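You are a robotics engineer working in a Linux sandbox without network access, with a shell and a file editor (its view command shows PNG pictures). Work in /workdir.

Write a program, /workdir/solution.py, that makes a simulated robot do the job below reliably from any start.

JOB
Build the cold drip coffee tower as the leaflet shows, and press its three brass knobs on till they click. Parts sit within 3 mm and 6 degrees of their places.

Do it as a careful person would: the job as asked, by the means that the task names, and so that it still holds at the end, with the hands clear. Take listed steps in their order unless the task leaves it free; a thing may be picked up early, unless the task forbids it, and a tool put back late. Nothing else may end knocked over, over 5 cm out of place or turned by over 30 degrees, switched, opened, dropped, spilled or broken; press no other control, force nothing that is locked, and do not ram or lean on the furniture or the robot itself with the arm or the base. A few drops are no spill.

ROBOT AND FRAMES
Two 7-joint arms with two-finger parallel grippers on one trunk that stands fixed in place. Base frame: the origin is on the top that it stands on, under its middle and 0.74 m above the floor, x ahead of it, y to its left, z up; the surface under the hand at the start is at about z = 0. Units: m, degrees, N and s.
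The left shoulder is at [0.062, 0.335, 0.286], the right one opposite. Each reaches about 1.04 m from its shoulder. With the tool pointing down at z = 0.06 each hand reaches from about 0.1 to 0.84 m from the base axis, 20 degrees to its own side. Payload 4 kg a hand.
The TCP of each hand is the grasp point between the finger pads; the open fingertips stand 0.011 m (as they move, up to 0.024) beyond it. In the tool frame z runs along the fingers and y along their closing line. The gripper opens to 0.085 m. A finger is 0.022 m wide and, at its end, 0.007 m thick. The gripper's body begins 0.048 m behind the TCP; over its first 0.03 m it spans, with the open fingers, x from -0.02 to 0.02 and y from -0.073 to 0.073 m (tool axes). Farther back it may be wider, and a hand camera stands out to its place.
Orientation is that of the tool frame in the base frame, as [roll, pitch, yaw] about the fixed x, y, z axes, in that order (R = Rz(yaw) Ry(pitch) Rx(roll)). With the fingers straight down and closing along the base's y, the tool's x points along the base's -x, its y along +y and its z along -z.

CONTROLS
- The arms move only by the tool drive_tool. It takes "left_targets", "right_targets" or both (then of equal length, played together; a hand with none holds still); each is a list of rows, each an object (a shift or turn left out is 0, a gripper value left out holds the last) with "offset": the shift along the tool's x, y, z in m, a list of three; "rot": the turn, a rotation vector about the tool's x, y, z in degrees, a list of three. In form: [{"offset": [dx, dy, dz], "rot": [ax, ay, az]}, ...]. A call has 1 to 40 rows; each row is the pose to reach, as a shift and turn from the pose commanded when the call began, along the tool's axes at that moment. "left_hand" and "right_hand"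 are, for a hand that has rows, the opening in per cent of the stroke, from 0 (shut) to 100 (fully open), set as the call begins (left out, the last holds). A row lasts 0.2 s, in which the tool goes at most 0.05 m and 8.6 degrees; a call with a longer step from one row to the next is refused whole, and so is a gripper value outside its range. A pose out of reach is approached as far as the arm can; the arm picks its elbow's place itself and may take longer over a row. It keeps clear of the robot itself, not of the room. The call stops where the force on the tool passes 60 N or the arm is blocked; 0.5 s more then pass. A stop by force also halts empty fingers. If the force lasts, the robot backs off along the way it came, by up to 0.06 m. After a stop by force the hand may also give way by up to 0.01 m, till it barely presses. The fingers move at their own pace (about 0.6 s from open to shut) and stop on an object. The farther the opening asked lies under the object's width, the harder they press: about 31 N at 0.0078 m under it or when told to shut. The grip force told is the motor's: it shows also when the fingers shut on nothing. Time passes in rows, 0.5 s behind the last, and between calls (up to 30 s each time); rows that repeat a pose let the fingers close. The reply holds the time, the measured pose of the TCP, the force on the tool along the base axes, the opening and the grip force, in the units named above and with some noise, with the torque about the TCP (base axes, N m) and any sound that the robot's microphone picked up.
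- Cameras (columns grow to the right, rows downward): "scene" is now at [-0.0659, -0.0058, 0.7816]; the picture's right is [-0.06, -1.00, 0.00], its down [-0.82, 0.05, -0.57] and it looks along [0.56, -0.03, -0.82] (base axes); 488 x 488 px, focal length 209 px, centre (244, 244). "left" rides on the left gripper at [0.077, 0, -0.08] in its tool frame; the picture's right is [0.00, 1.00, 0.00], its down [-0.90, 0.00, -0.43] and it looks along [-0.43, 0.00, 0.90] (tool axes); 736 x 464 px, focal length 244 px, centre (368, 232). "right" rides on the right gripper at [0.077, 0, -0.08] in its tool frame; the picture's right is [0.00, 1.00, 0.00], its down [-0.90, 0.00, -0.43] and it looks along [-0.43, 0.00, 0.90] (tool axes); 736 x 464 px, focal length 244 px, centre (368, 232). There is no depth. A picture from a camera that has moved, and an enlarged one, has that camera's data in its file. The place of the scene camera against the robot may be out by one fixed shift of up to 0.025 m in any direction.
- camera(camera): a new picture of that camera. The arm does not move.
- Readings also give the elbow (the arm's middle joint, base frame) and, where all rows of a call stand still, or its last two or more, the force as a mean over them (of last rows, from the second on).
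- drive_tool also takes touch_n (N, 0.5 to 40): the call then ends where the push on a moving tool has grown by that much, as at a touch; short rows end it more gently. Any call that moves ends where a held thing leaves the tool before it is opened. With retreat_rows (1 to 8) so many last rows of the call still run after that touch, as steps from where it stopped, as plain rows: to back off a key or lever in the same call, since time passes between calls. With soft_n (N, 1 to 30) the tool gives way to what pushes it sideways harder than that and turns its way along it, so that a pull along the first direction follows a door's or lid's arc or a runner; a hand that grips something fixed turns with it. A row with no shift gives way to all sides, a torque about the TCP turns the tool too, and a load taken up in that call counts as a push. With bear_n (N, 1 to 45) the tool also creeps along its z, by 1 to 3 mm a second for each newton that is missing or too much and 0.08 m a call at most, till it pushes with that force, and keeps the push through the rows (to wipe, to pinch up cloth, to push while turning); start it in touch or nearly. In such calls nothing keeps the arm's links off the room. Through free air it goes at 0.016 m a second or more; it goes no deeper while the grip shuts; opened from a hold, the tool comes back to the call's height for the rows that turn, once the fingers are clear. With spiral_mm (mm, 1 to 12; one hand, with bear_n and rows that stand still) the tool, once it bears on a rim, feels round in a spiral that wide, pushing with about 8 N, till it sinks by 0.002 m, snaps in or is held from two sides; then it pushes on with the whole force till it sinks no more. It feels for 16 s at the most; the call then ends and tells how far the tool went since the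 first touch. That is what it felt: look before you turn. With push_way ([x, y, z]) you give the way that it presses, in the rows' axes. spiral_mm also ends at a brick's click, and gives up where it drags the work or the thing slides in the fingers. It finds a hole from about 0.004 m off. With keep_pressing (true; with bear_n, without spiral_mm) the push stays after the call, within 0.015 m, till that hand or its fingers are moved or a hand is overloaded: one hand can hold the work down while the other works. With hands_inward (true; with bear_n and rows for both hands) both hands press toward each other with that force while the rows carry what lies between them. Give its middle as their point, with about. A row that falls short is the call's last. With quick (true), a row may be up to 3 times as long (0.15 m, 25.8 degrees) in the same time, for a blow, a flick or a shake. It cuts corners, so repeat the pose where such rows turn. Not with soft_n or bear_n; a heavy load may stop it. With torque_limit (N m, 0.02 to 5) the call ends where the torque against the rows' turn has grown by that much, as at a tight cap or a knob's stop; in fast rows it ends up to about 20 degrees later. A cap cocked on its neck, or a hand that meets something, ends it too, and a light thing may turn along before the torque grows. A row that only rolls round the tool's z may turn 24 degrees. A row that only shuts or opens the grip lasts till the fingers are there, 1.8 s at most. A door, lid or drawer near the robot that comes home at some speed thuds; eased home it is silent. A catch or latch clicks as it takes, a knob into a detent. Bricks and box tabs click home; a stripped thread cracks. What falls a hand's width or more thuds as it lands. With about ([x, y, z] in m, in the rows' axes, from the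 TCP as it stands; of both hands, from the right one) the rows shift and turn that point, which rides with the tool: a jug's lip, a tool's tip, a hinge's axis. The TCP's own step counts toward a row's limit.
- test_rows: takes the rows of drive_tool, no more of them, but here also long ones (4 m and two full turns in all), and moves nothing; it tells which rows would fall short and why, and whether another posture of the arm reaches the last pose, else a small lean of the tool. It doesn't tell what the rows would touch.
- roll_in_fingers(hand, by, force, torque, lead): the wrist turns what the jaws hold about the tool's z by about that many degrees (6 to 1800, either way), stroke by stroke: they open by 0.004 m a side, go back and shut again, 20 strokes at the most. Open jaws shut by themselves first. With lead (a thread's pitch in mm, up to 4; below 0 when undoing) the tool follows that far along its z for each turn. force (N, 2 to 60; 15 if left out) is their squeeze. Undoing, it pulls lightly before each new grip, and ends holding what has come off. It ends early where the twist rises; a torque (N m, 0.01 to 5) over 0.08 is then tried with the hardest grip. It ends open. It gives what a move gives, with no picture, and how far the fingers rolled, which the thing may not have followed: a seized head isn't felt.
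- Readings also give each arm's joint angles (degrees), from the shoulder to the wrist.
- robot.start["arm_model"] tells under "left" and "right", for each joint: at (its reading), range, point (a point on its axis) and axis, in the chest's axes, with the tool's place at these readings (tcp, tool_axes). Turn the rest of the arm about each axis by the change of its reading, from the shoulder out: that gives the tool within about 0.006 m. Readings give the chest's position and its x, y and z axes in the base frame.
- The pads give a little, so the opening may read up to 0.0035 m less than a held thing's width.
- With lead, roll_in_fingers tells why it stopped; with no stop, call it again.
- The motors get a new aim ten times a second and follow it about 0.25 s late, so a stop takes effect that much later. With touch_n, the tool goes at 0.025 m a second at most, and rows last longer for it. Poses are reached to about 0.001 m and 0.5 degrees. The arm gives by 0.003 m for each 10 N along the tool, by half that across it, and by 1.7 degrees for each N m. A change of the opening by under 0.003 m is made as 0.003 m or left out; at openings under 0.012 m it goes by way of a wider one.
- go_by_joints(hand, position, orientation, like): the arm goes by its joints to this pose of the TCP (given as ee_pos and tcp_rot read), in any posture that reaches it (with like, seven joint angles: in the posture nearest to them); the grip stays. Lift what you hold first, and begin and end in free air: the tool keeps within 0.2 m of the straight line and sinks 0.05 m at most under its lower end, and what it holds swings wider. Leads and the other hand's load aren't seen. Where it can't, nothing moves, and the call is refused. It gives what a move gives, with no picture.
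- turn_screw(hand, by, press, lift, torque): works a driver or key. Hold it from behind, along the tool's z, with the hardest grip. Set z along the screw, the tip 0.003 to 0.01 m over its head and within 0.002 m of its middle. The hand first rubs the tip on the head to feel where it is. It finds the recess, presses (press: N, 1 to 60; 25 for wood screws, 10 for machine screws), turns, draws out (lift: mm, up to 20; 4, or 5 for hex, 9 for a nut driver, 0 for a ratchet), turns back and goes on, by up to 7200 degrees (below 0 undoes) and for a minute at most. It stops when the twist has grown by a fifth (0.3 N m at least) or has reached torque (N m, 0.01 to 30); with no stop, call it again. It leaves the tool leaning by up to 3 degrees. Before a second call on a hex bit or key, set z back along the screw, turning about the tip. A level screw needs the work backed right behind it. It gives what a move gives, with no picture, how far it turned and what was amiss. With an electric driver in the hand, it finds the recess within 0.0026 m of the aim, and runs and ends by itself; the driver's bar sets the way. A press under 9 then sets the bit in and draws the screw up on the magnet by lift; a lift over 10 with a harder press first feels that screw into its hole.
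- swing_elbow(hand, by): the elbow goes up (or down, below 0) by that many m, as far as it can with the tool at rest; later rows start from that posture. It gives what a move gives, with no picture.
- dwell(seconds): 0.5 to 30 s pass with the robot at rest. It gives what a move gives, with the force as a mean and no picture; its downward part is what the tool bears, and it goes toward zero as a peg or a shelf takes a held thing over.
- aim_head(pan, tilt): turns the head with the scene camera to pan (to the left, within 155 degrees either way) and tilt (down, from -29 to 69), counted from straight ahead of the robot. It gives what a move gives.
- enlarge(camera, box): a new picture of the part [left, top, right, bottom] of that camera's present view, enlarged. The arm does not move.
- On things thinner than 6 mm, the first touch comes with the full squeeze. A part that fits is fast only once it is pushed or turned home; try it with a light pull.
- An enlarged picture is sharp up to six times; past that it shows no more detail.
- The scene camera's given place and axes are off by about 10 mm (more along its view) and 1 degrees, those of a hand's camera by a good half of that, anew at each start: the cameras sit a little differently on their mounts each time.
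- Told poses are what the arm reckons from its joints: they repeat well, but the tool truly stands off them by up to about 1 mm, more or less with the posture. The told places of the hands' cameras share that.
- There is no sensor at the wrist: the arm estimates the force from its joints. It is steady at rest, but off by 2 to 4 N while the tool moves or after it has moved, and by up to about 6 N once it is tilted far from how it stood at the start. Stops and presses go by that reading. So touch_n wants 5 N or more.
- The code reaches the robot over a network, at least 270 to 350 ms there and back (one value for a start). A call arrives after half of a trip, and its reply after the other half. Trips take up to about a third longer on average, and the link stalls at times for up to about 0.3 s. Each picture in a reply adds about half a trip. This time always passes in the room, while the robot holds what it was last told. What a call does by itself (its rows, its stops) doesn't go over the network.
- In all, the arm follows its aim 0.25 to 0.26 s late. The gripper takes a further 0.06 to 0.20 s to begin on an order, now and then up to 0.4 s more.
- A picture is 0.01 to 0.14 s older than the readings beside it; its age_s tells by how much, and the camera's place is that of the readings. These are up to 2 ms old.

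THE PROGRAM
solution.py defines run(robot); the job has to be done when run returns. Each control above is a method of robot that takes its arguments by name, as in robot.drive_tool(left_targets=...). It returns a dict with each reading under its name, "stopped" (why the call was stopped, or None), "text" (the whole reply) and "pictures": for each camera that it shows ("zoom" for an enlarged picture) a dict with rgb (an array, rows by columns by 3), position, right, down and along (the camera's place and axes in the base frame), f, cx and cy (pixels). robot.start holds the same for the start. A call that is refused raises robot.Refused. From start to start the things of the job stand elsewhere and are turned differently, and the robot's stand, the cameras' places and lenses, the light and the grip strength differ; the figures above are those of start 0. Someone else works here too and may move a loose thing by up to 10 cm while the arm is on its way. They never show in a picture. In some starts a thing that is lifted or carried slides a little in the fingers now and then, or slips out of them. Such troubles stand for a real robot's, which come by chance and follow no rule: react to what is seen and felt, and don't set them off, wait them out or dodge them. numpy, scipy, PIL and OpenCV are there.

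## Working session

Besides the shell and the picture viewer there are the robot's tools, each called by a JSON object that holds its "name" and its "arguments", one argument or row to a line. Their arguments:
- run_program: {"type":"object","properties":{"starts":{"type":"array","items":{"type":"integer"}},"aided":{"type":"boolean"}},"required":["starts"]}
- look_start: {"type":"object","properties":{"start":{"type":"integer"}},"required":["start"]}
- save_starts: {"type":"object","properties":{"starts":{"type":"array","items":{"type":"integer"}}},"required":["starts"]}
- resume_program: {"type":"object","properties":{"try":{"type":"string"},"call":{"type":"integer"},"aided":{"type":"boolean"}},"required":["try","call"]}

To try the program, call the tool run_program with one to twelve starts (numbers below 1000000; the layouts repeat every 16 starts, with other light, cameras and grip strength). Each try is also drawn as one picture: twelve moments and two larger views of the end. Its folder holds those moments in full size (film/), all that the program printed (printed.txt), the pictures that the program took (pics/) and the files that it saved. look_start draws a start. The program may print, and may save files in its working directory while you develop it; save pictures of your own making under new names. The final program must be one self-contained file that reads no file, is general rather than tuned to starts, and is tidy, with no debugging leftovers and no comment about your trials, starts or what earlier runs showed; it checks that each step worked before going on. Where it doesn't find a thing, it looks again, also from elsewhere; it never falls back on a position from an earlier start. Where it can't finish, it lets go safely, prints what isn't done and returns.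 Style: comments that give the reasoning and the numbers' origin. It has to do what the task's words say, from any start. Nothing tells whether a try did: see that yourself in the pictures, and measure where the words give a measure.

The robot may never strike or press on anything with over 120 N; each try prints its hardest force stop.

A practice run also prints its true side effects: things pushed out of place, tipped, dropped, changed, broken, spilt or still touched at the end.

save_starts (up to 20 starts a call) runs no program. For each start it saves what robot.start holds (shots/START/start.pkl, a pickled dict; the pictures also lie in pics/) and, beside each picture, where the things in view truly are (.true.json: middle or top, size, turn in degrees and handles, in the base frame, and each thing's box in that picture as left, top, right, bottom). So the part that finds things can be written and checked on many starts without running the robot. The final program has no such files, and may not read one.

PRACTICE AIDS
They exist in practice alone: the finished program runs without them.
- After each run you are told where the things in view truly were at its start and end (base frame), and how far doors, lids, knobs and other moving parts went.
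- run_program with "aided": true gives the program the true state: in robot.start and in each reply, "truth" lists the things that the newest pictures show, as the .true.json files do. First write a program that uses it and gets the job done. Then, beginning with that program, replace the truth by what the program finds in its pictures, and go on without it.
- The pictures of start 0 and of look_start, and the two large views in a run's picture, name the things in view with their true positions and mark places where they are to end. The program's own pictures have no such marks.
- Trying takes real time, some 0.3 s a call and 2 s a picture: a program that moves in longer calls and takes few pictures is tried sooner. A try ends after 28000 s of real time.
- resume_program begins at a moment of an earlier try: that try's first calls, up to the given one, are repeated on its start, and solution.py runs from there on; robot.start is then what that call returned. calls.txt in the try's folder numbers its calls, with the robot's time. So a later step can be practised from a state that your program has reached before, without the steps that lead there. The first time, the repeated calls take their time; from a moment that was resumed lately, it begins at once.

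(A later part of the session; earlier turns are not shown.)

```bash
cd /workdir && cat src/45_search* src/50_planning*
```

```text
# ----------------------------------------------------------------------------------- searching

TILE = 0.064  # within such a square a part looks much the same from a camera 0.3 m away
IN_TILE = grid(*[np.arange(-TILE / 2 + 2 * MM, TILE / 2, 4 * MM)] * 2, [0])
LOW = MAT / 2  # a floor that is near enough to both the mat and the table


def tiles(centre, reach):
    """The middles of the tiles that cover a disc on the table."""
    side = np.arange(-np.ceil(reach / TILE), np.ceil(reach / TILE) + 1) * TILE
    spots = grid(side, side, [0])
    return level(centre) + spots[norm(spots) <= reach]


def resting(shape, tilt, heading, floor):
    """The pose of a part that rests on a floor, its axis leaning by tilt towards heading."""
    R = turn(UP * heading) @ turn(NORTH * tilt)
    lowest = (shape.rims[0] @ R[2]).min()
    return Pose(UP * (floor - lowest) - level(R @ UP) * shape.height / 2, R)


def stances(shape, tilts, step, floor):
    """The poses of a round part at these tilts, with its axis in directions step apart."""
    return [resting(shape, tilt, heading, floor) for tilt in tilts
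            for heading in spaced(0, 360, step / (np.sin(np.radians(tilt)) + 1e-3))[1:]]


def overlap(a, b):
    """Whether two things claim the same room, so that one of them must be a false find."""
    if not (a.shape.round or b.shape.round):
        return norm(a.middle - b.middle) < a.shape.radius + b.shape.radius - 0.02
    return any(one.contains(other.pose.out(np.vstack([other.shape.patch, other.shape.middle]))
                            ).any() for one, other in ((a, b), (b, a)))


def colour_near(shape, views, pose):
    """A quick test for a tile: whether most pictures show the part's colour anywhere in it."""
    reach = TILE / 2 + shape.height / 2
    side = spaced(-reach, reach, 4 * MM)
    points = pose.out(shape.patch).mean(0) + grid(side, side, [0])
    votes = [(view.likeness(pixels[None], shape.colour) > 0.7).sum() >= 3 for view in views
             for pixels in [view.project(points)] if view.shows(pixels).mean() > 0.3]
    return 2 * sum(votes) >= len(votes) > 0


def leads(shape, views, spots, poses, others, shifts=IN_TILE, count=12, crowd=3):
    """The likeliest finds of a part, from sliding each pose about each spot. One place gets up
    to crowd of them, if they differ clearly."""
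    found = []
    for spot in spots:
        if colour_near(shape, views, poses[0].shifted(level(spot))):
            for pose in (pose.shifted(level(spot)) for pose in poses):
                scores = scan(Thing(shape, pose), views, shifts)
                for _ in range(3):
                    best = np.argmax(scores)
                    found.append((scores[best], Thing(shape, pose.shifted(shifts[best]))))
                    scores[norm(shifts - shifts[best]) < 14 * MM] = 0
    chosen = []
    for score, thing in sorted(found, key=lambda lead: -lead[0]):
        if score < 0.06 or len(chosen) == count:
            break
        near = [t for t in chosen if norm(thing.middle - t.middle) < 12 * MM]
        new = all(norm(thing.ends - t.ends).max() > 5 * MM for t in near)
        if new and len(near) < crowd and not any(overlap(thing, other) for other in others):
            chosen.append(thing)
    return chosen


def shelf_leads(views, spots, hole_poses, others):
    """The big hole is found first, as it looks the same however the shelf is turned."""
    found, near = [], grid(*[spaced(-4 * MM, 4 * MM, 2 * MM)] * 2, [0])
    for hole in leads(SHELF_HOLE, views, spots, hole_poses, [], count=8):
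        if len(hole_poses) > 1:
            refine(hole, views, [0.01] * 3 + [8] * 3, reach=4 * MM)
        poses = [Pose(hole.pose.p * UP, hole.pose.R @ turn(UP * spin)) for spin in range(0, 360, 5)]
        found += leads(SHELF, views, [hole.pose.p], poses, others, near, count=2)
    return found


def floors(spots, others):
    """The heights at which a part may have come to rest, each with the spots where it may."""
    yield LOW, spots
    for other in others:
        shape = other.shape
        if other.tilt < 20 and (shape.glass or not shape.round):
            near = spots[norm(level(spots - other.middle)) < shape.radius + TILE * 0.7]
            yield other.pose.p[2] + shape.inside, near


def standing(shape, views, spots, others):
    """Lists of leads for a part as it is laid out, the likeliest way first."""
    if shape is BASE:
        poses = [resting(BASE, 0, heading, MAT) for heading in range(0, 360, 5)]
        yield leads(BASE, views, spots, poses, others)
    elif shape is SHELF:
        for floor in MAT + RAIL.thick, LOW:
            yield shelf_leads(views, spots, [Pose(UP * floor)], others)
    else:
        upright = leads(shape, views, spots, [Pose(UP * MAT), Pose(UP * 2 * MM)], others)
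        yield upright
        # Across the mat's edge a part leans by up to 22 degrees.
        places = [thing.middle for thing in upright[:8]]
        yield leads(shape, views, places, stances(shape, (9, 18), 7, 0), others)


def fallen(shape, views, spots, others):
    """Leads for a part in the ways that it comes to rest by itself."""
    found = sum(standing(shape, views, spots, others), [])
    if shape.round:
        step = np.clip(0.6 / shape.height, 5, 20)  # its ends move 5 mm a step
        for floor, near in floors(spots, others):
            poses = stances(shape, (0, *shape.fallen), step, floor)
            found += leads(shape, views, near, poses, others, crowd=2)
    yield found


def anyhow(shape, views, spots, others):
    """Leads for a part that may lean on anything. This is slow, and meant for one place."""
    if shape is SHELF:
        yield from standing(shape, views, spots, others)
        poses = [pose for floor in (-6 * MM, 0, 6 * MM, 12 * MM, 18 * MM)
                 for pose in stances(SHELF_HOLE, (15, 30, 45, 60), 15, floor)]
        yield shelf_leads(views, spots, poses, others)
        return
    step = np.clip(0.7 / shape.height, 6, 20)
    for floor, near in floors(spots, others):
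        poses = stances(shape, spaced(0, 180, step), step, floor)
        found = leads(shape, views, near, poses, others, crowd=10)
        # At a first glance the two ends of a part look alike.
        yield found + [Thing(shape, thing.pose.turned(turn(thing.pose.R[:, 0] * 180), thing.middle))
                       for thing in found]


def search(shape, views, spots, others, way=standing, wanted=1):
    """Up to wanted parts of a shape that the pictures show within half a tile of the spots and
    apart from the other things, best first, each as (support, thing)."""
    found = []
    for things in way(shape, views, spots, others):
        for thing in things:
            for reach in (4 * MM, 2 * MM) if way is anyhow else (4 * MM,):
                refine(thing, views, [0.01, 0.01, 0.004, 8, 8, 8], others, reach=reach)
            merit = support(thing, views, others) * right_colour(thing, views, others)
            found.append((merit, thing))
        apart = []
        for merit, thing in sorted(found, key=lambda pair: -pair[0]):
            if not any(overlap(thing, other) for other in [*others, *(t for _, t in apart)]):
                apart.append((merit, thing))
        found = apart[:wanted]
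        if len(found) == wanted and found[-1][0] > CERTAIN:
            break
    return found


# ------------------------------------------------------------------------------ reach and room

SHOULDER = np.array([0.062, -0.335, 0.286])
UPPER_ARM, FOREARM, WRIST_TO_TCP = 0.421, 0.314, 0.310  # from the arm's model

Posture = namedtuple('Posture', 'elbow wrist stretch twist bend roll')


def pointing_down(heading):
    """Tool axes with the fingers straight down and the camera facing towards a heading."""
    return turn(UP * heading) @ np.diag([-1.0, 1, -1])


def heading_of(tool):
    """Where the camera would face if the tool were swung to point straight down."""
    return bearing(-swing(tool.axis, -UP) @ tool.R[:, 0])


def plumb_tool(place, heading):
    """The tool pointing down at a place, as near to a heading as its last joint allows."""
    outward = bearing(place - SHOULDER)
    return Pose(place, pointing_down(outward + np.clip((heading - outward) % 360, 40, 320)))


def posture(tool):
    """How the arm stands for a tool pose with its elbow up. twist, bend and roll are the angles
    of its last three joints."""
    wrist = tool.p - WRIST_TO_TCP * tool.axis
    stretch, out = norm(wrist - SHOULDER), unit(wrist - SHOULDER)
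    along = (UPPER_ARM ** 2 - FOREARM ** 2 + stretch ** 2) / (2 * stretch)
    above = np.sqrt(np.maximum(UPPER_ARM ** 2 - along ** 2, 0))
    elbow = SHOULDER + along[..., None] * out + above[..., None] * unit(UP - out[..., 2:] * out)
    forearm = wrist - elbow
    twist = angle(np.cross(forearm, tool.axis), np.cross(UP, out))
    roll = bearing((forearm[..., None, :] @ tool.R)[..., 0, :])
    return Posture(elbow, wrist, stretch, twist, angle(forearm, tool.axis), roll)


def strain(tool):
    """0 while the arm is well inside its limits, rising to 1 at them. Its elbow is folded at a
    stretch of 0.24 and straight at 0.735; bend stops at 117, roll near 170; and the wrist should
    neither straighten nor flip over, as its joints would then spin round."""
    _, _, stretch, twist, bend, roll = posture(tool)
    return np.maximum(np.max([(0.30 - stretch) / 0.06, (stretch - 0.71) / 0.025, (twist - 115) / 50,
                              (18 - bend) / 12, (bend - 110) / 7, (np.abs(roll) - 145) / 20], 0), 0)


def with_forearm(tool, points):
    """Points given in the tool frame, and points under the forearm, in the base frame."""
    arm = posture(tool)
    middle = arm.wrist + np.linspace(0, 1, 12)[:, None] * (arm.elbow - arm.wrist)
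    under = grid([-0.025, 0, 0.025], [-0.025, 0, 0.025], [-0.05])
    return np.vstack([tool.out(points), (middle[:, None] + under).reshape(-1, 3)])


class Heights:
    """A map of how high things stand. Each further layer has them widened by one more cell.

    All counts as solid down to the table, so a hand that is clear of the map stays clear on its
    way straight up.
    """
    CELL = 2 * MM
    CORNER, SIZE = np.array([-0.3, -1.1]), np.array([750, 900])

    def __init__(self, points, count=11, floor=-1):
        layers = [np.full(self.SIZE, floor, np.float32)]
        np.maximum.at(layers[0], tuple(self.cells(points)), points[:, 2].astype(np.float32))
        while len(layers) < count:
            # Squares and crosses by turns widen a point to an octagon.
            form = cv2.MORPH_RECT if len(layers) % 2 else cv2.MORPH_CROSS
            layers.append(cv2.dilate(layers[-1], cv2.getStructuringElement(form, (3, 3))))
        self.layers = np.array(layers)

    def cells(self, points):
        cells = ((points[:, :2] - self.CORNER) / self.CELL).astype(int)
        return np.clip(cells, 0, self.SIZE - 1).T

    def room(self, points):
        """How many layers the points stay above: 0 where they would strike something."""
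        (i, j), z = self.cells(points), points[:, 2] - 0.5 * MM
        near = self.layers[-1, i, j] > z
        return int((self.layers[:, i[near], j[near]] <= z[near]).all(1).sum())

    def rise(self, points):
        """How far the points must rise to pass over the floor and 20 mm wide of all on it."""
        i, j = self.cells(points)
        return (self.layers[-1, i, j] - points[:, 2]).max()


ROW_SHIFT, ROW_RISE, ROW_TURN = 0.033, 0.026, 7  # together still under a row's 0.05 m and 8.6


def line(start, goal, step=ROW_SHIFT):
    """Poses on the straight way from start to goal, one for each row."""
    spin = turn_vector(goal.R @ start.R.T)
    count = int(max(norm(goal.p - start.p) / step, norm(spin) / ROW_TURN)) + 1
    return [Pose(start.p + share * (goal.p - start.p), turn(share * spin) @ start.R)
            for share in np.linspace(0, 1, count + 1)[1:]]


def raised(way, points, heights):
    """The way at such heights that the points (tool frame) pass 18 mm over what is there. It
    goes no higher than it must, so that what slips out has only a short fall."""
    z = np.array([pose.p[2] + heights.rise(with_forearm(pose, points)) + 0.018 for pose in way])
    # Each row also clears what its neighbours must, as the arm lags and rounds corners.
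    z = np.max([z, np.r_[z[1:], way[-1].p[2]], np.r_[way[0].p[2], z[:-1]]], 0)
    z = np.minimum(np.maximum.accumulate(z), np.maximum.accumulate(z[::-1])[::-1])
    rows = np.arange(len(z))
    z = (z - ROW_RISE * np.abs(rows - rows[:, None])).max(1)
    return [Pose([*pose.p[:2], height], pose.R) for pose, height in zip(way, z)]


def route(start, goal, points, heights):
    """Poses from start to goal: up, across and down. Where the shortest way would strain the arm,
    the hand turns the other way round, or leans only close to the two ends."""
    first, last = heading_of(start), heading_of(goal)
    old, new = (turn_vector(swing(-UP, pose.axis)) for pose in (start, goal))
    spin, ways = wrap(last - first), []
    for power, spin in product((1, 3), (spin, spin - np.copysign(360, spin))):
        turning = abs(spin) + (norm(new - old) if power == 1 else power * (norm(old) + norm(new)))
        count = int(max(norm(level(goal.p - start.p)) / ROW_SHIFT, turning / ROW_TURN)) + 1
        ways.append(raised([Pose(start.p + share * (goal.p - start.p),
                                 turn(old * (1 - share) ** power + new * share ** power)
                                 @ pointing_down(first + share * spin))
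                            for share in np.linspace(0, 1, count + 1)], points, heights))
        if strain(stacked(ways[-1])).max() < 0.7:
            break
    way = min(ways, key=lambda way: strain(stacked(way)).max())
    return line(start, way[0], ROW_RISE) + way + way[-1:] + line(way[-1], goal, ROW_RISE)


# --------------------------------------------------------------------------------------- grips

# The fingers open 8 mm a side to take a part that stands and could be knocked over, and 4.5 mm
# a side to take one that lies or to let go.
WIDE, NARROW = 16 * MM, 9 * MM
PITCHES = [0, 180] + [sign * pitch for pitch in (10, 20, 30, 45, 60, 75, 90, 110, 135, 160)
                      for sign in (1, -1)]

Hold = namedtuple('Hold', 'cost shape width pose')  # pose is the part's in the tool frame
Plan = namedtuple('Plan', 'cost hold take leave start goal')  # tool poses, and their sites


@lru_cache(maxsize=None)
def holds(shape):
    """The ways to have a part between the pads. Best is its grip point in their middle and
    10 mm from their tips, with 12 mm of it or more touching them."""
    found, offsets = [], grid([0, -3.5, 3.5, -7, 7], [10, 13, 7, 4, 1])

    def add(cost, width, R, point, contact):
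        tip = tip_reach(width)
        for x, depth in offsets:
            pose = Pose([x * MM, 0, tip - depth * MM] - R @ point, R)
            u, _, w = pose.out(contact).T
            touching = ((np.abs(u) < PAD) & (np.abs(w - tip + 0.018) < 0.018)).sum()
            if touching >= min(6, len(contact)):
                poor = 0.5 * abs(depth - 10) + 0.4 * abs(x) + max(12 - touching, 0)
                found.append(Hold(cost + poor, shape, width, pose))

    for rank, (width, bottom, top, best) in enumerate(shape.grips):
        contact = grid([0], [shape.grip_y], np.arange(bottom + MM / 2, top, MM))
        # Where a part has fallen, any stretch of it may be the one that is free.
        more = spaced(bottom + 2.5 * MM, top - 2.5 * MM, 0.024) if top - bottom > 0.011 else []
        for pitch, flip, z in product(PITCHES, [0] if shape.round else [0, 180], [best, *more]):
            add(3 * rank + 2.5 * (z != best), width, turn(NORTH * (180 + pitch)) @ turn(UP * flip),
                [0, shape.grip_y, z], contact)
    if shape in (KNOB, NEEDLE, SIEVE):
        # Small parts can also be lifted by their two ends.
        for sign in 1, -1:
            add(4, shape.height, turn(EAST * sign * 90), shape.middle,
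                shape.middle + grid([0], spaced(-6 * MM, 6 * MM, MM), [0]))
    return found


class Site:
    """A pose that a part has or may be given, and the hand's easiest pose there for each hold.

    To get there the part travels by entry over or into its bearer, if it has one. Tilt and a
    lack of room cost. Room takes long to work out, so a hold's cost counts only the tilt until
    the hold is about to be chosen.
    """

    def __init__(self, thing, heights, bearer=None, entry=0, choices=None):
        self.thing, self.heights, self.bearer, self.entry = thing, heights, bearer, entry
        self.holds = choices or holds(thing.shape)
        self.gap = NARROW if bearer or thing.tilt > 30 else WIDE
        self.own, self.floor = Heights(thing.skin, 1), np.clip(thing.skin[:, 2].min(), 0, MAT)
        # A round part looks the same however it is spun, so the hand may go all round it.
        spins = np.outer(range(0, 360, 10 if thing.shape.round else 360), UP)
        self.spins = thing.pose @ Pose(0 * spins, turn(spins))
        backs = stacked([hold.pose.inverse() for hold in self.holds])
        self.tilt_costs = np.array([self.tilt_cost(spin @ backs) for spin in self.spins]).T
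        self.costs, self.chosen = self.tilt_costs.min(1), {}
        self.later = 0  # the cost of the moves that must follow from here

    def tilt_cost(self, tools):
        tilt = angle(tools.axis, -UP)
        possible = (tilt < 92) & (strain(tools) + strain(tools.shifted(UP * 0.1)) == 0)
        for R in self.thing.failed:
            possible &= norm(turn_vector(tools.R @ R.T)) > 15
        cost = tilt / 12 + (tilt / 30) ** 2 + np.abs(posture(tools).roll) / 1000
        return np.where(possible, cost, np.inf)

    def settled(self, k):
        """Whether the cost of hold k is final. If not, it is made so."""
        if k in self.chosen:
            return True
        hold = self.holds[k]
        points = hand_points(hold.width + self.gap, hold.width)
        tools = self.spins @ hold.pose.inverse()
        self.costs[k], self.chosen[k] = np.inf, None
        for spin in np.argsort(self.tilt_costs[k]):
            tool, least = tools[spin], self.tilt_costs[k, spin]
            if least + 0.05 >= self.costs[k]:
                break
            if tool.p[2] + (points @ tool.R[2]).min() < self.floor:
                continue
            # A sample of the points is enough to rule most poses out.
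            for some in points[::13], points:
                hand = with_forearm(tool, some)
                room = self.heights.room(hand) * self.own.room(hand)
                cost = least + 24 / 2 ** room if room else np.inf
                if cost >= self.costs[k]:
                    break
            else:
                self.costs[k], self.chosen[k] = cost, tool
        return False


def easiest_move(start, goals):
    """The cheapest plan to take a part from one site to any of the others. Where there is none,
    its cost is infinite."""
    hold_costs = np.array([hold.cost for hold in start.holds])
    while True:
        totals = hold_costs + start.costs + [goal.costs + goal.later for goal in goals]
        g, k = np.unravel_index(np.argmin(totals), totals.shape)
        if np.isinf(totals[g, k]) or start.settled(k) and goals[g].settled(k):
            return Plan(totals[g, k], start.holds[k], start.chosen.get(k), goals[g].chosen.get(k),
                        start, goals[g])
```

```bash
cd /workdir && cat src/60_arm* src/70_table*
```

```text
# ------------------------------------------------------------------------------------- the arm

class Mishap(Exception):
    """Something did not go as planned, and is worth another try."""


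class Arm:
    """The right arm, its camera and its load. Moves are reckoned from the measured pose, so
    errors do not add up and a stop needs no bookkeeping."""

    def __init__(self, robot):
        self.robot, self.camera = robot, Camera()
        self.load = None  # the Hold of what is in the fingers
        self.clicks = 0
        self.read(robot.start)
        self.wide = View(robot.start['pictures']['right'], self.camera, self.pose, self.opening)
        self.mount = self.pose.inverse() @ self.wide.told

    @staticmethod
    def pose_in(reply, hand):
        axes = Rotation.from_euler('xyz', reply[f'{hand}_tcp_rot'], degrees=True).as_matrix()
        return Pose(reply[f'{hand}_ee_pos'], axes)

    def read(self, reply):
        self.pose, self.opening = self.pose_in(reply, 'right'), reply['right_width']
        self.elbow, self.force = np.array(reply['right_elbow']), norm(reply['right_wrist_force'])
        self.clicks += len(re.findall('heard:.*(snap|click)', reply['text']))
        if self.load and (self.opening < self.load.width - 6 * MM
                          or 'left the tool' in (reply['stopped'] or '')):
            self.load = None
            raise Mishap('it slipped out of the fingers')
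        return reply

    @staticmethod
    def rows(start, path):
        return [{'offset': start.into(pose.p).tolist(),
                 'rot': turn_vector(start.R.T @ pose.R).tolist()} for pose in path]

    def drive(self, path, opening=None, **options):
        """Plays a list of poses, in as many calls as it takes. Tells whether it got to the end."""
        if opening is not None:
            options['right_hand'] = 100 * min(opening / STROKE, 1)
        while path:
            # A call takes 40 rows, and a rotation vector can't tell turns of over half a circle.
            turned = np.cumsum([norm(turn_vector(a.R.T @ b.R))
                                for a, b in zip([self.pose] + path, path[:40])])
            count = int((turned < 160).sum())
            now, path = path[:count], path[count:]
            reply = self.read(self.robot.drive_tool(right_targets=self.rows(self.pose, now),
                                                    **options))
            if reply['stopped'] or not self.is_at(now[-1], 5 * MM):
                return False
        return True

    def raise_elbow(self):
        """The arm picks its elbow's place itself, and lets it sink as the hand tilts. The plans
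        count on its being up."""
        sunk = posture(self.pose).elbow[2] - self.elbow[2]
        if sunk > 0.025:
            with suppress(self.robot.Refused):
                self.read(self.robot.swing_elbow(hand='right', by=float(sunk)))

    def fly(self, path, opening=None):
        """Drives through the air. With a tilted hand the forearm runs low, so the elbow is then
        looked after every few rows."""
        count = 6 if angle(stacked([self.pose] + path).axis, -UP).max() > 20 else len(path)
        for first in range(0, len(path), count):
            if not self.drive(path[first:first + count], opening):
                return False
            if count < len(path):
                self.raise_elbow()
        return True

    def is_at(self, pose, near):
        return norm(pose.p - self.pose.p) < near and norm(turn_vector(pose.R.T @ self.pose.R)) < 1.5

    def stay(self, count, **options):
        self.drive([self.pose] * count, **options)

    def set_opening(self, opening):
        self.stay(2, opening=opening)

    def lift(self, rise):
        """Goes straight up. After a press the first try may only take the force off."""
        goal = self.pose.shifted(UP * rise)
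        for _ in range(3):
            if self.drive(line(self.pose, goal, 0.015)):
                return
        raise Mishap('the hand could not rise')

    def plumb(self, goal, touch, step=4 * MM, opening=None):
        """Lines up over the goal and goes down to it, or till the push grows by touch (N)."""
        over = Pose([*goal.p[:2], self.pose.p[2]], goal.R)
        self.drive(line(self.pose, over, step) + line(over, goal, step), opening, touch_n=touch)

    def look(self, points=None, box=None):
        """A picture of the points with 10 mm round them, or of a box, or of the whole view.
        It is enlarged to 5 pixels a mm at the most, and no more than the 6 times that are sharp."""
        size = self.wide.size
        if points is not None:
            local = (self.pose @ self.mount).into(points)
            pixels, scale = self.wide.pixels(local), self.wide.f * MM / norm(local.mean(0))
            low, high = pixels.min(0) - 10 * scale, pixels.max(0) + 10 * scale
            half = size / 2 * np.clip(((high - low) / size).max(), max(scale / 5, 1 / 6), 1)
            middle = np.clip((low + high) / 2, half, size - half)
            box = *(middle - half), *(middle + half)
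        box = [int(round(edge)) for edge in box or (0, 0, *size)]
        reply = self.robot.enlarge(camera='right', box=box)
        return View(reply['pictures']['zoom'], self.camera, self.pose, self.opening)

    def park_left_arm(self):
        """One hand does the whole job, so the other waits high up on its own side."""
        start = self.pose_in(self.robot.start, 'left')
        over = Pose([*start.p[:2], max(start.p[2], LEFT_PARK[2])], start.R)
        path = line(start, over) + line(over, Pose(LEFT_PARK, start.R))
        self.read(self.robot.drive_tool(left_targets=self.rows(start, path[:40])))

    def go_home(self):
        """Rises, and takes the posture that the planning assumes: elbow up, joints mid-range."""
        self.drive(line(self.pose, Pose([*self.pose.p[:2], HOME.p[2]], self.pose.R)))
        self.read(self.robot.go_by_joints(
            hand='right', position=HOME.p.tolist(), like=HOME_JOINTS,
            orientation=Rotation.from_matrix(HOME.R).as_euler('xyz', degrees=True).tolist()))


LEFT_PARK = 0.28, 0.56, 0.36
HOME = Pose([0.43, -0.26, 0.39], pointing_down(135))  # mid-reach, over the tower and the leaflet
HOME_JOINTS = [11, 10, 0, 80, 0, 90, -56]


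# ----------------------------------------------------------------------------------- the table

# Bold colours are sought first; what they take up is then ruled out for grey steel and glass.
SEARCH_ORDER = SHELF, BOWL, CUP, LID, NEEDLE, SHORT_POST, KNOB, SIEVE, LONG_POST, BEAKER
# Places to survey from, in the base plate's frame: two rows along the mat, high enough to pass
# over the 0.265 m leaflet. The box is the part of the picture that looks down past the fingers.
STATIONS = [(x, y, 0.332) for x, y in
            ((0, -0.04), (-0.22, -0.04), (-0.26, 0.12), (0, 0.12), (0.26, 0.12), (0.22, -0.04))]
DOWN_BOX = 145, 0, 591, 281
ON_MAT = [0.01, 0.01, 0.1 * MM, 0.1, 0.1, 2]  # slack of the base, which can only slide and spin
NUDGED = [3 * MM, 3 * MM, 1 * MM, 2, 2, 2]  # slack of a part that was seen before


class Table:
    """What stands where, the looking that keeps it known, and the hand's way between things."""

    def __init__(self, arm):
        self.arm = arm
        self.tower = []  # the base, then the parts in their order
        self.loose, self.holders = [], []
        self.clutter = np.zeros((0, 3))  # points of the leaflet and whatever else is no part
        self.bare = np.zeros((0, 3))  # places on the mat

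    @property
    def things(self):
        return self.tower + self.loose

    def missing(self, shape):
        known = self.things + [self.arm.load] * bool(self.arm.load)
        return (sum(step.shape is shape for step in STEPS)
                - sum(thing.shape is shape for thing in known))

    def others(self, thing):
        return [other for other in self.things if other is not thing]

    def move(self, thing, seen):
        """Takes a thing to have slid to where it is seen, and with a part of the tower all of
        that. Returns the shift."""
        spin = turn(UP * turn_vector(seen.R @ thing.pose.R.T)[2])
        shift = Pose(level(seen.p) - spin @ level(thing.pose.p), spin)
        for moved in self.tower if thing in self.tower else [thing]:
            moved.pose = shift @ moved.pose
        return shift

    def obstacles(self, but=None):
        # Print gives points some 20 mm apart and none on the margin, so each stands for a patch.
        patch = grid(*[spaced(-14 * MM, 14 * MM, 2 * MM)] * 2, [0])
        return np.vstack([(self.clutter[:, None] + patch).reshape(-1, 3)]
                         + [thing.skin for thing in self.others(but) + self.holders])

    def airspace(self):
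        """What a travelling hand keeps over. Empty, it passes over the tallest loose part
        everywhere, since someone may have moved that. A missing part may stand on anything."""
        tops = [] if self.arm.load else [thing.skin[:, 2].max() for thing in self.loose]
        unknown = max([0] + [shape.height for shape in filter(self.missing, SEARCH_ORDER)])
        points = np.vstack([self.obstacles()] + [t.skin + UP * unknown for t in self.tower])
        return Heights(points, floor=min(max([MAT + unknown] + tops), MAT + LONG_POST.height))

    def moving_points(self):
        arm = self.arm
        points = hand_points(round(arm.opening, 2), 0)
        if arm.load:
            points = np.vstack([points, arm.load.pose.out(arm.load.shape.skin[::3])])
        return points

    def travel(self, goal, opening=None):
        arm, heights = self.arm, self.airspace()
        for _ in range(3):
            if arm.fly(route(arm.pose, goal, self.moving_points(), heights), opening):
                return
            if arm.force > 12:
                arm.lift(0.05)
                raise Mishap('the hand met something on its way')
        raise Mishap('the arm did not get where it should')

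    def hover(self, point, heading):
        """Points the hand down from as near to a point as its reach and the room allow."""
        heights = self.airspace()
        for share in np.linspace(0, 1, 21):
            tool = plumb_tool(point + share * level(HOME.p - point), heading)
            rise = heights.rise(with_forearm(tool, self.moving_points())) + 0.02
            tool = tool.shifted(UP * max(rise, 0))
            if not strain(tool):
                break
        self.travel(tool)

    def look_round(self, point, height, radius=0):
        """Three pictures of a place; turning the hand swings its camera round it. With a radius
        they are enlarged to that, and taken from 50 mm further back for a more slanting view."""
        outward, views = bearing(point - SHOULDER), []
        turns = [70, 180, 290] if radius else [90, 180, 270]
        for heading in outward + np.array(turns if posture(self.arm.pose).roll > 0 else turns[::-1]):
            self.hover(level(point) + UP * height - towards(heading) * 0.05 * bool(radius), heading)
            ball = point + radius * unit(grid(*[(-1, 0, 1)] * 3))
            views.append(self.arm.look(ball) if radius else self.arm.look(box=DOWN_BOX))
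        return views

    def survey(self, shift=0.0, pairs=None):
        """Pictures of the whole mat. pairs, if given, takes wide pairs that show its surround."""
        arm, base, views = self.arm, self.tower[0].pose, []
        for station in STATIONS:
            self.hover(base.out(station + NORTH * shift), bearing(base.R[:, 1]))
            views.append(arm.look(box=DOWN_BOX))
            if pairs is not None and station[1] > 0:
                first = arm.look()
                aside = arm.pose.R[:, 1] * np.sign(arm.pose.into(HOME.p)[1]) * 0.022
                arm.drive([arm.pose.shifted(aside)])
                pairs.append((first, arm.look()))
        return views

    def find_base(self):
        for shift, heading in product((0, 0.2), (135, 225, 60, 300)):
            self.hover(HOME.p + NORTH * shift, heading)
            view = self.arm.look()
            self.arm.camera.balance([view])
            for merit, base in search(BASE, [view], tiles(HOME.p, 0.55), []):
                if merit > SURE:
                    return base
        raise Mishap('the base is nowhere to be seen')

    def find_tower(self):
        """Finds the tower anew by its uppermost plate, in case it has been pushed."""
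        plate = [thing for thing in self.tower if not thing.shape.round][-1]
        shape, pose = plate.shape, plate.pose
        views = self.look_round(plate.middle, pose.p[2] + 0.2)
        stances = [resting(shape, 0, bearing(pose.R[:, 0]) + by, pose.p[2])
                   for by in range(-45, 46, 5)]
        starts = [lead.pose for lead in leads(shape, views, tiles(pose.p, 0.15), stances, [])]
        seen = Thing(shape, pose)
        fit(seen, views, ON_MAT, [], starts=[pose] + starts)
        self.move(plate, seen.pose)

    def explore(self):
        """Finds the base, calibrates the camera on it, and finds all else."""
        base, pairs = self.find_base(), []
        self.tower = [base]
        views = self.survey(pairs=pairs)
        self.arm.camera.balance(views)
        self.clutter = np.vstack([raised_points(*pair) for pair in pairs])
        base.pose = resting(BASE, 0, bearing(base.pose.R[:, 0]), MAT).shifted(level(base.pose.p))
        refine(base, views, ON_MAT, reach=8 * MM, calibrate=True)
        # Seen from several sides, the camera's own offset comes apart from the base's place.
        # At 0.18 m the fingers still pass over the tallest part.
        close = self.look_round(base.middle, 0.18)
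        for reach in 8 * MM, 4 * MM, 2 * MM:
            refine(base, views + close, ON_MAT, reach=reach, calibrate=True)
        if support(base, close) < SURE:
            raise Mishap('the camera could not be calibrated on the base')
        self.clutter = np.vstack([raised_points(*pair) for pair in pairs])
        self.note_bare_mat(views)
        self.follow_up(self.take_stock(views, self.kit_tiles(0.22), fallen=False))
        self.holders = [Thing(shape, Pose([*thing.pose.out(EAST * x)[:2], MAT],
                                          (base if thing.shape.round else thing).pose.R))
                        for thing in self.loose for shape, x in HOLDERS.get(thing.shape, ())]

    def kit_tiles(self, aside):
        base = self.tower[0].pose
        spots = tiles(base.p, 0.6)
        return spots[(np.abs(base.into(spots))[:, :2] < [aside + 0.25, aside]).all(1)]

    def note_bare_mat(self, views):
        spots = grid(spaced(-0.36, 0.36, 0.015), spaced(-0.2, 0.2, 0.015), [0])
        spots = self.tower[0].pose.out(spots)
        ring = spots[:, None] + circle(0, 0, 0.03, 0, 1)[0]
        votes = 0
        for view in views:
            pixels = view.project(ring)
            votes += (view.likeness(pixels, WHITE) * view.shows(pixels)).mean(1) > 0.85
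        self.bare = spots[votes >= 2]

    def take_stock(self, views, spots, fallen=True):
        """Checks the loose parts that the pictures show and seeks the missing ones about the
        spots. Returns the places of finds that were too faint to be believed."""
        for thing in list(self.loose):
            shown = sum(view.shows(view.project(thing.middle), 30)
                        and not view.blocked(thing.middle[None], self.others(thing))[0]
                        for view in views)
            if shown > 1 and fit(thing, views, NUDGED, self.others(thing)) < SURE:
                self.loose.remove(thing)
        faint = []
        for shape in filter(self.missing, SEARCH_ORDER):
            wanted = self.missing(shape)
            for merit, thing in search(shape, views, spots, self.things, wanted, fallen):
                if merit > SURE:
                    self.loose.append(thing)
                else:
                    faint.append(thing.middle)
        # The picture pairs also gave points on the parts, which mustn't stay when those are gone.
        parts = cKDTree(np.vstack([thing.skin[::9, :2] for thing in self.things]))
        self.clutter = self.clutter[(parts.query(self.clutter[:, :2])[0] > 0.03)
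                                    | (self.clutter[:, 2] > 0.16)]
        return faint

    def follow_up(self, places):
        for place in places:
            if any(map(self.missing, SEARCH_ORDER)):
                self.take_stock(self.look_round(place, 0.26), tiles(place, 0.1))

    def seek_missing(self):
        """Surveys anew, each time from other places, till no part is missing."""
        for shift in 0.04, -0.06:
            if any(map(self.missing, SEARCH_ORDER)):
                self.follow_up(self.take_stock(self.survey(shift), self.kit_tiles(0.28)))

    def free_spots(self, thing):
        """Two places on the bare mat, with room round them and not far from a thing."""
        room = cKDTree(self.obstacles(thing)[::5, :2]).query(self.bare[:, :2])[0]
        merit = np.minimum(room, 0.1) - 0.1 * norm(self.bare - thing.middle)
        merit[room < 0.045] = -np.inf
        spots = []
        while len(spots) < 2 and np.isfinite(merit).any():
            spots.append(level(self.bare[np.argmax(merit)]))
            merit[norm(self.bare - spots[-1]) < 0.15] = -np.inf
        return spots
```

```bash
cd /workdir && cat src/80_job*; cat dev/debug.py dev/faults.py
```

```text
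# ------------------------------------------------------------------------------------- the job

TOUCH = 8  # N; clear of the force reading's 4 N of error in motion
# A part goes in from 1.5 mm off. If it stands on a rim thrice, the places round about are tried.
PROBES = [np.zeros(3)] * 3 + [towards(way) * 2 * MM for way in (0, 180, 60, 240, 120, 300)]
EASY, FAIR = 8, 18  # costs of a plan: upright and with some room; a quarter turn and room
TRIES = 8  # for each step, counting those that only stand a fallen part up again


class Builder:
    def __init__(self, robot):
        self.arm = Arm(robot)
        self.table = Table(self.arm)
        self.troubles = Mishap, robot.Refused

    def build(self):
        self.arm.park_left_arm()
        self.arm.go_home()
        self.table.explore()
        self.table.seek_missing()
        for step in STEPS:
            self.insist(step)
            if step.shape is KNOB:
                self.press(self.table.tower[-1])

    def insist(self, step):
        trouble = None
        for _ in range(TRIES):
            try:
                if trouble is not None and self.recover(step, trouble):
                    return
                trouble = None
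                if self.attempt(step):
                    return
            except self.troubles as mishap:
                print(f'{step.shape.name}: {mishap}')
                trouble = self.arm.pose.p
        raise Mishap(f'the {step.shape.name} could not be fitted')

    def recover(self, step, place):
        """Frees the hand and looks at how things stand now. True if the part is home after all."""
        arm, table = self.arm, self.table
        if arm.load:
            self.put_aside()
            table.find_tower()
        views = table.look_round(place, 0.26)
        if table.missing(step.shape) and self.is_home(step, views):
            return True
        table.follow_up(table.take_stock(views, tiles(place, 0.17)))
        table.seek_missing()
        return False

    def attempt(self, step):
        """Takes a part and fits it (True), or only puts it down in a better way (False)."""
        arm, table, plan = self.arm, self.table, self.choose(step)
        self.take(plan)
        self.clicks = arm.clicks
        placed = self.set_down(plan.leave @ plan.hold.pose, plan.goal)
        view, final = arm.look(placed.skin), plan.goal.bearer in table.tower
        if final:
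            if not self.is_home(step, [view]):
                raise Mishap('it is not seen in its place')
        elif fit(placed, [view], NUDGED, table.things) > SURE:
            table.loose.append(placed)
        else:
            raise Mishap('it did not stay as it was set down')
        return final

    # Where parts go.

    def bearer(self, step):
        return [thing for thing in self.table.tower if thing.shape is step.on][-1]

    def home(self, step):
        """The part's pose in the tower: lined up with its bearer, at the leaflet's height."""
        x, y, z = np.array(step.place) * MM
        under = self.bearer(step).pose
        R = turn(UP * bearing(under.R[:, 0]))
        return Pose(level(under.p) + R @ [x, y, MAT + z], R)

    def is_home(self, step, views):
        """Looks for the part in its place, and enters it as fitted or, if crooked, as loose."""
        table, home = self.table, self.home(step)
        thing = Thing(step.shape, home)
        starts = [home.shifted(UP * share * step.entry * MM) for share in (0, 0.5, 1)]
        if fit(thing, views, [2 * MM] * 3 + [3, 3, 1], table.things, starts=starts) < SURE:
            return False
        if norm(thing.middle - home.out(step.shape.middle)) < 3 * MM and thing.tilt < 5:
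            table.tower.append(Thing(step.shape, home))
            return True
        if len(views) > 1:
            table.loose.append(thing)
        return False

    def rests(self, thing, heights, choices=None):
        """Two lists of sites where a part can be put aside: standing, and lying.

        The hand tilts well only across the arm's direction, so a part is laid down pointing
        that way. From there it can be stood up with a tilt of some 45 degrees at either end.
        """
        shape, spots = thing.shape, self.table.free_spots(thing)

        def on_mat(tilt, ways):
            poses = [resting(shape, tilt, bearing(spot - SHOULDER) + way, MAT).shifted(spot)
                     for spot in spots for way in ways]
            return [Site(Thing(shape, pose), heights, choices=choices) for pose in poses
                    if heights.room(pose.out(shape.skin)) > 4]

        if shape is NEEDLE:
            yield [Site(Thing(shape, block.pose.shifted(UP * 2 * MM)), heights, block, shape.sunk,
                        choices) for block in self.table.holders if block.shape is BLOCK]
        else:
            yield on_mat(0, [0] if shape.round else [-90, 0, 90, 180])
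        if shape.round:
            yield on_mat(shape.fallen[0], [-105, -75, 75, 105])

    def plan(self, thing, step):
        """The first move on a part's easiest way into the tower. A hard way may be made easier
        by putting the part down and taking it anew, at most twice."""
        heights = Heights(self.table.obstacles(thing))
        start = Site(thing, heights)
        goals = [Site(Thing(step.shape, self.home(step)), heights, self.bearer(step),
                      step.entry * MM)]
        plan = easiest_move(start, goals)
        for sites in self.rests(thing, heights) if plan.cost > EASY else ():
            for site in sites:
                site.later = easiest_move(site, goals).cost + 2
            goals += sites
            plan = easiest_move(start, goals)
            if plan.cost < FAIR:
                break
        return plan

    def choose(self, step):
        """Of like parts the easiest is taken, but first one that has fallen against the tower."""
        table = self.table
        plans = [self.plan(thing, step) for thing in table.loose if thing.shape is step.shape]
        plans = [plan for plan in plans if np.isfinite(plan.cost)]
        if not plans:
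            raise Mishap('none is to be seen where the hand can take it')
        return min(plans, key=lambda plan: (
            norm(level(plan.start.thing.middle - table.tower[0].middle)) > 0.1, plan.cost))

    # Handling.

    def take(self, plan):
        arm, table, thing, hold = self.arm, self.table, plan.start.thing, plan.hold
        opening = hold.width + plan.start.gap
        # The last look is from close by, with the fingertips 30 mm over the part. Fingers that
        # must open further do so only on the way down, where the plan has found room for it.
        rise = thing.skin[:, 2].max() + 0.03 - plan.take.out(UP * tip_reach(0))[2]
        table.travel(plan.take.shifted(UP * rise), opening if opening < arm.opening else None)
        before = thing.pose
        if fit(thing, [arm.look(thing.skin)], NUDGED, table.others(thing)) < SURE:
            raise Mishap('it is no longer where it was')
        if thing.tilt < 3:
            thing.pose = thing.pose.turned(swing(thing.pose.axis, before.axis), thing.middle)
        tool = thing.pose @ before.inverse() @ plan.take
        arm.plumb(tool, TOUCH, opening=opening)
        # The edge of the mat may stop a finger a little early, which does no harm.
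        reached = arm.is_at(tool, 5 * MM)
        if reached:
            arm.set_opening(0)
        if not reached or abs(arm.opening - hold.width) > 3.5 * MM:
            thing.failed.append(tool.R)
            arm.set_opening(opening)
            arm.lift(rise)
            raise Mishap('the fingers did not get hold of it')
        table.loose.remove(thing)
        arm.load = hold._replace(pose=hold.pose.shifted((tool.p - arm.pose.p)[2] * arm.pose.R[2]))

    def measure(self, bearer):
        """One picture tells how the part now sits in the fingers and where its bearer is, so
        that the errors of camera and arm drop out. Returns how far the bearer was out."""
        arm, table = self.arm, self.table
        held = Thing(arm.load.shape, arm.pose @ arm.load.pose)
        view = arm.look(np.vstack([thing.skin for thing in (held, bearer) if thing]))
        # The pads fix the part across their faces; it can slide down, and swing between them.
        across, pinch = arm.pose.R[:, 1], arm.pose.out(UP * (tip_reach(arm.opening) - 0.01))
        side = unit(np.cross(across, UP))
        frame = np.c_[side, across, np.cross(side, across)]
        for swings in (0,), (-12, 12, -25, 25, -40, 40):
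            starts = [(arm.pose @ arm.load.pose).turned(turn(across * by), pinch)
                      .shifted(-UP * slide * MM) for by in swings for slide in (0, 5, 10, 16)]
            if fit(held, [view], [1.5 * MM, 1 * MM, 4 * MM, 0.7, 2.5, 1], table.things, frame,
                   starts) > SURE:
                break
        arm.load = arm.load._replace(pose=arm.pose.inverse() @ held.pose)
        if not bearer:
            return Pose([0, 0, 0])
        seen, others = Thing(bearer.shape, bearer.pose), table.others(bearer) + [held]
        merit = fit(seen, [view], [3 * MM, 3 * MM, 0.4 * MM, 0.3, 0.3, 1], others)
        if merit < SURE and len(view.edges(bearer, others)[0]) > 80:
            raise Mishap(f'the {bearer.shape.name} is not where it was')
        return table.move(bearer, seen.pose)

    def set_down(self, goal, site):
        """Brings the load to a pose at a site, lets go, and rises. Returns the thing as it should
        stand."""
        arm, table, entry = self.arm, self.table, site.entry
        for aside in PROBES:
            over = (goal @ arm.load.pose.inverse()).shifted(UP * (entry + 0.02))
            if arm.is_at(over, 0.02):
                arm.drive(line(arm.pose, over))
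            else:
                table.travel(over)
            goal = self.measure(site.bearer) @ goal
            tool = goal @ arm.load.pose.inverse()
            # After a large correction, the part is measured again from where it then hangs.
            if norm(level(tool.p - arm.pose.p)) < 0.012 and angle(tool.axis, arm.pose.axis) < 8:
                if self.lower(tool.shifted(aside), entry):
                    break
                arm.lift(over.p[2] - arm.pose.p[2])
        else:
            raise Mishap('it would not go into its place')
        placed = Thing(arm.load.shape, goal)
        self.let_go(placed.skin[:, 2].max())
        return placed

    def lower(self, tool, entry):
        """Lowers the load till it touches. Tells whether it went in or stands on a rim."""
        arm = self.arm
        arm.plumb(tool.shifted(UP * (entry + 4 * MM)), TOUCH)
        arm.plumb(tool.shifted(-UP * (6 if entry else 14) * MM), TOUCH)
        return arm.pose.p[2] - tool.p[2] < (0.6 * entry if entry else 10 * MM)

    def let_go(self, top):
        """Opens just enough, and rises till the fingertips are 30 mm over a height."""
        arm = self.arm
        width, arm.load = arm.load.width, None
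        arm.set_opening(width + NARROW)
        arm.lift(max(top + 0.03 - arm.pose.out(UP * tip_reach(width))[2], 0.02))

    def put_aside(self):
        arm, table = self.arm, self.table
        held, heights = Thing(arm.load.shape, arm.pose @ arm.load.pose), Heights(table.obstacles())
        for sites in self.rests(held, heights, [arm.load]):
            for site in sites:
                site.settled(0)
            for site in sorted(sites, key=lambda site: site.costs[0]):
                if site.chosen[0]:
                    table.loose.append(self.set_down(site.chosen[0] @ arm.load.pose, site))
                    return
        self.put_anywhere()

    def put_anywhere(self):
        """The last resort: over the barest place, down till the load touches, and open."""
        arm = self.arm
        held = Thing(arm.load.shape, arm.pose @ arm.load.pose)
        for spot in self.table.free_spots(held)[:1]:
            self.table.travel(Pose(arm.pose.p + level(spot - held.middle), arm.pose.R))
        arm.plumb(Pose(level(arm.pose.p), arm.pose.R), TOUCH)
        self.let_go(arm.pose.p[2] + 0.06)

    def press(self, knob):
        """Presses a knob with the shut fingertips till it clicks, which takes 12 to 20 N."""
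        arm = self.arm
        tool = plumb_tool(knob.pose.out(UP * (KNOB.height + tip_reach(0))), heading_of(arm.pose))
        for force in 25, 38:
            if arm.clicks == self.clicks:
                self.table.travel(tool.shifted(UP * 0.012), opening=0)
                arm.plumb(tool.shifted(-UP * 0.02), force, step=1.5 * MM)
                arm.lift(0.025)
        if arm.clicks == self.clicks:
            print('Not sure: a knob was pressed with 38 N, but no click was heard.')

    def withdraw(self):
        """Sets down whatever is still held, and takes the hand clear of the tower."""
        arm = self.arm
        for action in self.put_aside, self.put_anywhere:
            if arm.load:
                with suppress(*self.troubles):
                    action()
        with suppress(*self.troubles):
            self.table.travel(HOME)


def run(robot):
    builder = Builder(robot)
    try:
        builder.build()
        print('The tower is built.')
    except builder.troubles as mishap:
        left = STEPS[max(len(builder.table.tower) - 1, 0):]
        print(f'Stopped: {mishap}. Not fitted:', ', '.join(step.shape.name for step in left))
    builder.withdraw()


# ---- development only
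import pickle, time, traceback, os
np.set_printoptions(precision=1, suppress=True, linewidth=250)
_D = dict(n=0, t=0.0, truth={}, arm=None)
def log(*a):
    with open('log.txt', 'a') as f: print(f"[{_D['t']:6.1f}]", *a, file=f)
_NAMES = {'long post':'long post','short post':'short post','tower shelf':'shelf','coffee beaker':'beaker','amber grounds cup':'cup','spreader sieve':'sieve','blue water bowl':'bowl','valve needle':'needle','bowl lid':'lid','brass knob':'knob','tower base':'base'}
def _err(thing):
    c = [(norm(thing.middle - k['centre']), k) for k in _D.get('last_truth') or [] if _NAMES.get(k['name']) == thing.shape.name]
    if not c: return ''
    e, k = min(c, key=lambda x: x[0])
    return f"err {(thing.middle - k['centre']) * 1e3} true tilt {k['tilt']}"
def _say(thing): return f"{thing.shape.name} {thing.middle * 1e3} tilt {thing.tilt:.1f} {_err(thing)}"
class _Robot:
    def __init__(s, robot): s.r = robot; s.start = robot.start; s.Refused = robot.Refused; s.calls = 0
    def __getattr__(s, name):
        def call(**kw):
            s.calls += 1
            try: r = getattr(s.r, name)(**kw)
            except s.r.Refused as e:
                log('REFUSED', name, e); raise
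            _D['t'] = r.get('time_s', _D['t'])
            if name == 'enlarge' and not _D['n']: log(list(r), r['text'], {k: v for k, v in r['pictures']['zoom'].items() if k != 'rgb'})
            if name == 'enlarge': _D['last_truth'] = r.get('truth'); _D['pic'] = r['pictures']['zoom']
            else:
                opts = {k: v for k, v in kw.items() if not k.endswith('targets')}
                heard = re.findall('heard:.*', r['text'])
                log(f'  #{s.calls}', name[:5], len(kw.get('right_targets', [])), {k: np.round(v, 1).tolist() for k, v in opts.items() if k != 'hand'}, '->', np.array(r['right_ee_pos']) * 1e3, 'F', r['right_wrist_force'], 'w', round(r['right_width'] * 1e3, 1), 'q', np.round(r['right_joint angles']).astype(int), 'ez', round(r['right_elbow'][2], 2), re.sub('stopped in (row .*?) : the force on the tool changed by as much.*', r'TOUCH \1', (r['stopped'] or '').replace('(right hand)', ''))[:200], *heard)
                if 'spiral_mm' in kw: log(r['text'][-300:])
            return r
        return call
_look = Arm.look
def look(self, *a, **k):
    v = _look(self, *a, **k); _D['n'] += 1; v.n = _D['n']
    os.makedirs('v', exist_ok=True)
    pic = dict(_D['pic']); pic['rgb'] = cv2.imencode('.png', pic['rgb'])[1]
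    pickle.dump(dict(pic=pic, p=v.tool.p, R=v.tool.R, w=self.opening, truth=_D['last_truth'], error=self.camera.error, white=self.camera.white), open(f"v/{v.n:03d}.pkl", 'wb'))
    return v
Arm.look = look
_fit = fit
def fit(thing, views, slack, others, frame=np.eye(3), starts=None):
    before = thing.middle; p0 = thing.pose
    m = _fit(thing, views, slack, others, frame, starts); _D['k'] = _D.get('k', 0) + 1
    pack = lambda t: (t.shape.name, t.pose.p, t.pose.R)
    pickle.dump(dict(thing=pack(thing), before=(p0.p, p0.R), views=[v.n for v in views], slack=slack, others=[pack(t) for t in others], frame=frame, starts=[(s.p, s.R) for s in starts or []], error=views[0].camera.error, white=views[0].camera.white, merit=m), open(f"v/fit{_D['k']:03d}.pkl", 'wb'))
    log(f"FIT{_D['k']}", [v.n for v in views], f'{m:.2f}', 'moved', (thing.middle - before) * 1e3, _say(thing))
    return m
_search = search
def search(shape, views, *a, **k):
    t0 = time.process_time(); F = _search(shape, views, *a, **k)
    log('SEARCH', shape.name, [v.n for v in views], f'{time.process_time() - t0:.1f}s', *[f'\n          {m:.2f} {_say(t)}' for m, t in F]); return F
_choose = Builder.choose
def choose(self, step):
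    t0 = time.process_time(); log('=====', step.shape.name, len(self.table.tower))
    pack = lambda t: (t.shape.name, t.pose.p, t.pose.R); T = self.table
    pickle.dump(dict(tower=[pack(t) for t in T.tower], loose=[pack(t) for t in T.loose], holders=[pack(t) for t in T.holders], failed=[t.failed for t in T.loose], clutter=T.clutter, bare=T.bare, error=self.arm.camera.error, white=self.arm.camera.white), open(f"v/state{self.arm.robot.calls:03d}.pkl", 'wb'))
    plan = r = _choose(self, step); leave, thing, final = plan.leave, plan.start.thing, ('HOME' if plan.goal.bearer in T.tower else f'rest {plan.goal.thing.middle * 1e3} tilt {plan.goal.thing.tilt:.0f}')
    log('PLAN', _say(thing), f'cost {plan.cost:.2f} hold {plan.hold.cost:.1f} w {plan.hold.width * 1e3:.0f} pitch {angle(-plan.hold.pose.axis, UP):.0f} {final} take tilt {angle(plan.take.axis, -UP):.0f} head {bearing(-plan.take.R[:, 0]):.0f} leave tilt {angle(leave.axis, -UP):.0f} head {bearing(-leave.R[:, 0]):.0f} {time.process_time() - t0:.1f}s')
    return r
Builder.choose = choose
_lower = Builder.lower
def lower(self, tool, entry):
    ok = _lower(self, tool, entry); log('LOWER', ok, (self.arm.pose.p - tool.p) * 1e3); return ok
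Builder.lower = lower
_explore = Table.explore
def explore(self):
    _explore(self); c = self.arm.camera
    log('CAL', c.error[:3] * 1e3, np.degrees(c.error[3:]) * 10, c.white, self.tower[0].pose.p * 1e3, bearing(self.tower[0].pose.R[:, 0]), 'clutter', len(self.clutter), 'bare', len(self.bare))
Table.explore = explore
def print(*a, _p=print, **k):
    if 'file' not in k: log('PRINT', *a)
    _p(*a, **k)
_run = run
def run(robot):
    try: _run(_Robot(robot))
    except Exception:
        log(traceback.format_exc()); raise
    import resource; log('END cpu', time.process_time(), 'MB', resource.getrusage(0).ru_maxrss // 1024)


# ---- fault injection (development only)
_F = dict(drop={}, move=set(), tower=set(), armed=None)
def _schedule(robot):
    m = re.search(r'start(\d+)', os.getcwd())
    seed = int(m.group(1)) if m else int(abs(robot.start['right_ee_pos'][0] * 1e4 + robot.start['left_ee_pos'][1] * 1e6))
    rng = _F['rng'] = np.random.default_rng(seed)
    weights = np.array([2, 1, 1, 1, 1.5, 2, 2, 1, 1, 1, 1.5, 1, 1, 1, 2, 2, 2.])
    for i in rng.choice(17, N_DROPS, replace=False, p=weights / weights.sum()): _F['drop'][int(i)] = rng.uniform(*DROP_SHARE)
    _F['move'] = set(rng.choice(17, N_MOVES, replace=False).tolist())
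    if rng.uniform() < P_TOWER: _F['tower'] = {int(rng.integers(17))}
    log('FAULTS', os.getcwd(), seed, {k: round(v, 2) for k, v in sorted(_F['drop'].items())}, _F['move'], _F['tower'])
_take = Builder.take
def take(self, plan):
    i, rng = len(self.table.tower) - 1, _F['rng']
    _take(self, plan)
    if i in _F['drop']: _F['armed'] = _F['drop'].pop(i)
Builder.take = take
_choose2 = Builder.choose
def choose(self, step):
    T, rng = self.table, _F['rng']; i = len(T.tower) - 1
    if i in _F['move']:
        _F['move'].remove(i); thing = [t for t in T.loose if t.shape is step.shape][0]
        tree = cKDTree(T.obstacles(thing)[::5, :2])
        for _ in range(100):
            d = towards(rng.uniform(0, 360)) * rng.uniform(0.015, 0.1)
            if tree.query((thing.skin[::7] + d)[:, :2])[0].min() > 0.02:
                thing.pose = thing.pose.shifted(d); log('FAULT belief moved', thing.shape.name, d * 1e3); break
    if i in _F['tower']:
        _F['tower'].remove(i); d = towards(rng.uniform(0, 360)) * rng.uniform(0.008, 0.03)
        T.move(T.tower[0], T.tower[0].pose.shifted(d)); log('FAULT tower belief moved', d * 1e3)
    return _choose2(self, step)
Builder.choose = choose
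_drive = Arm.drive
def drive(self, path, opening=None, **options):
    if self.load and _F['armed'] is not None:
        k, _F['armed'] = max(2, int(_F['armed'] * len(path))), None
        _drive(self, path[:k]); log('FAULT drop', self.load.shape.name, k, len(path), self.pose.p * 1e3)
        _drive(self, (path[k:] + path[-1:] * 2)[:2], self.load.width + 0.008)
        _drive(self, [self.pose] * 3, 0)
        log('FAULT did not drop')
        return False
    return _drive(self, path, opening, **options)
Arm.drive = drive
_run2 = run
def run(robot):
    _schedule(robot); _run2(robot)
N_DROPS, N_MOVES, P_TOWER, DROP_SHARE = 3, 1, 0.3, (0.15, 0.8)
```

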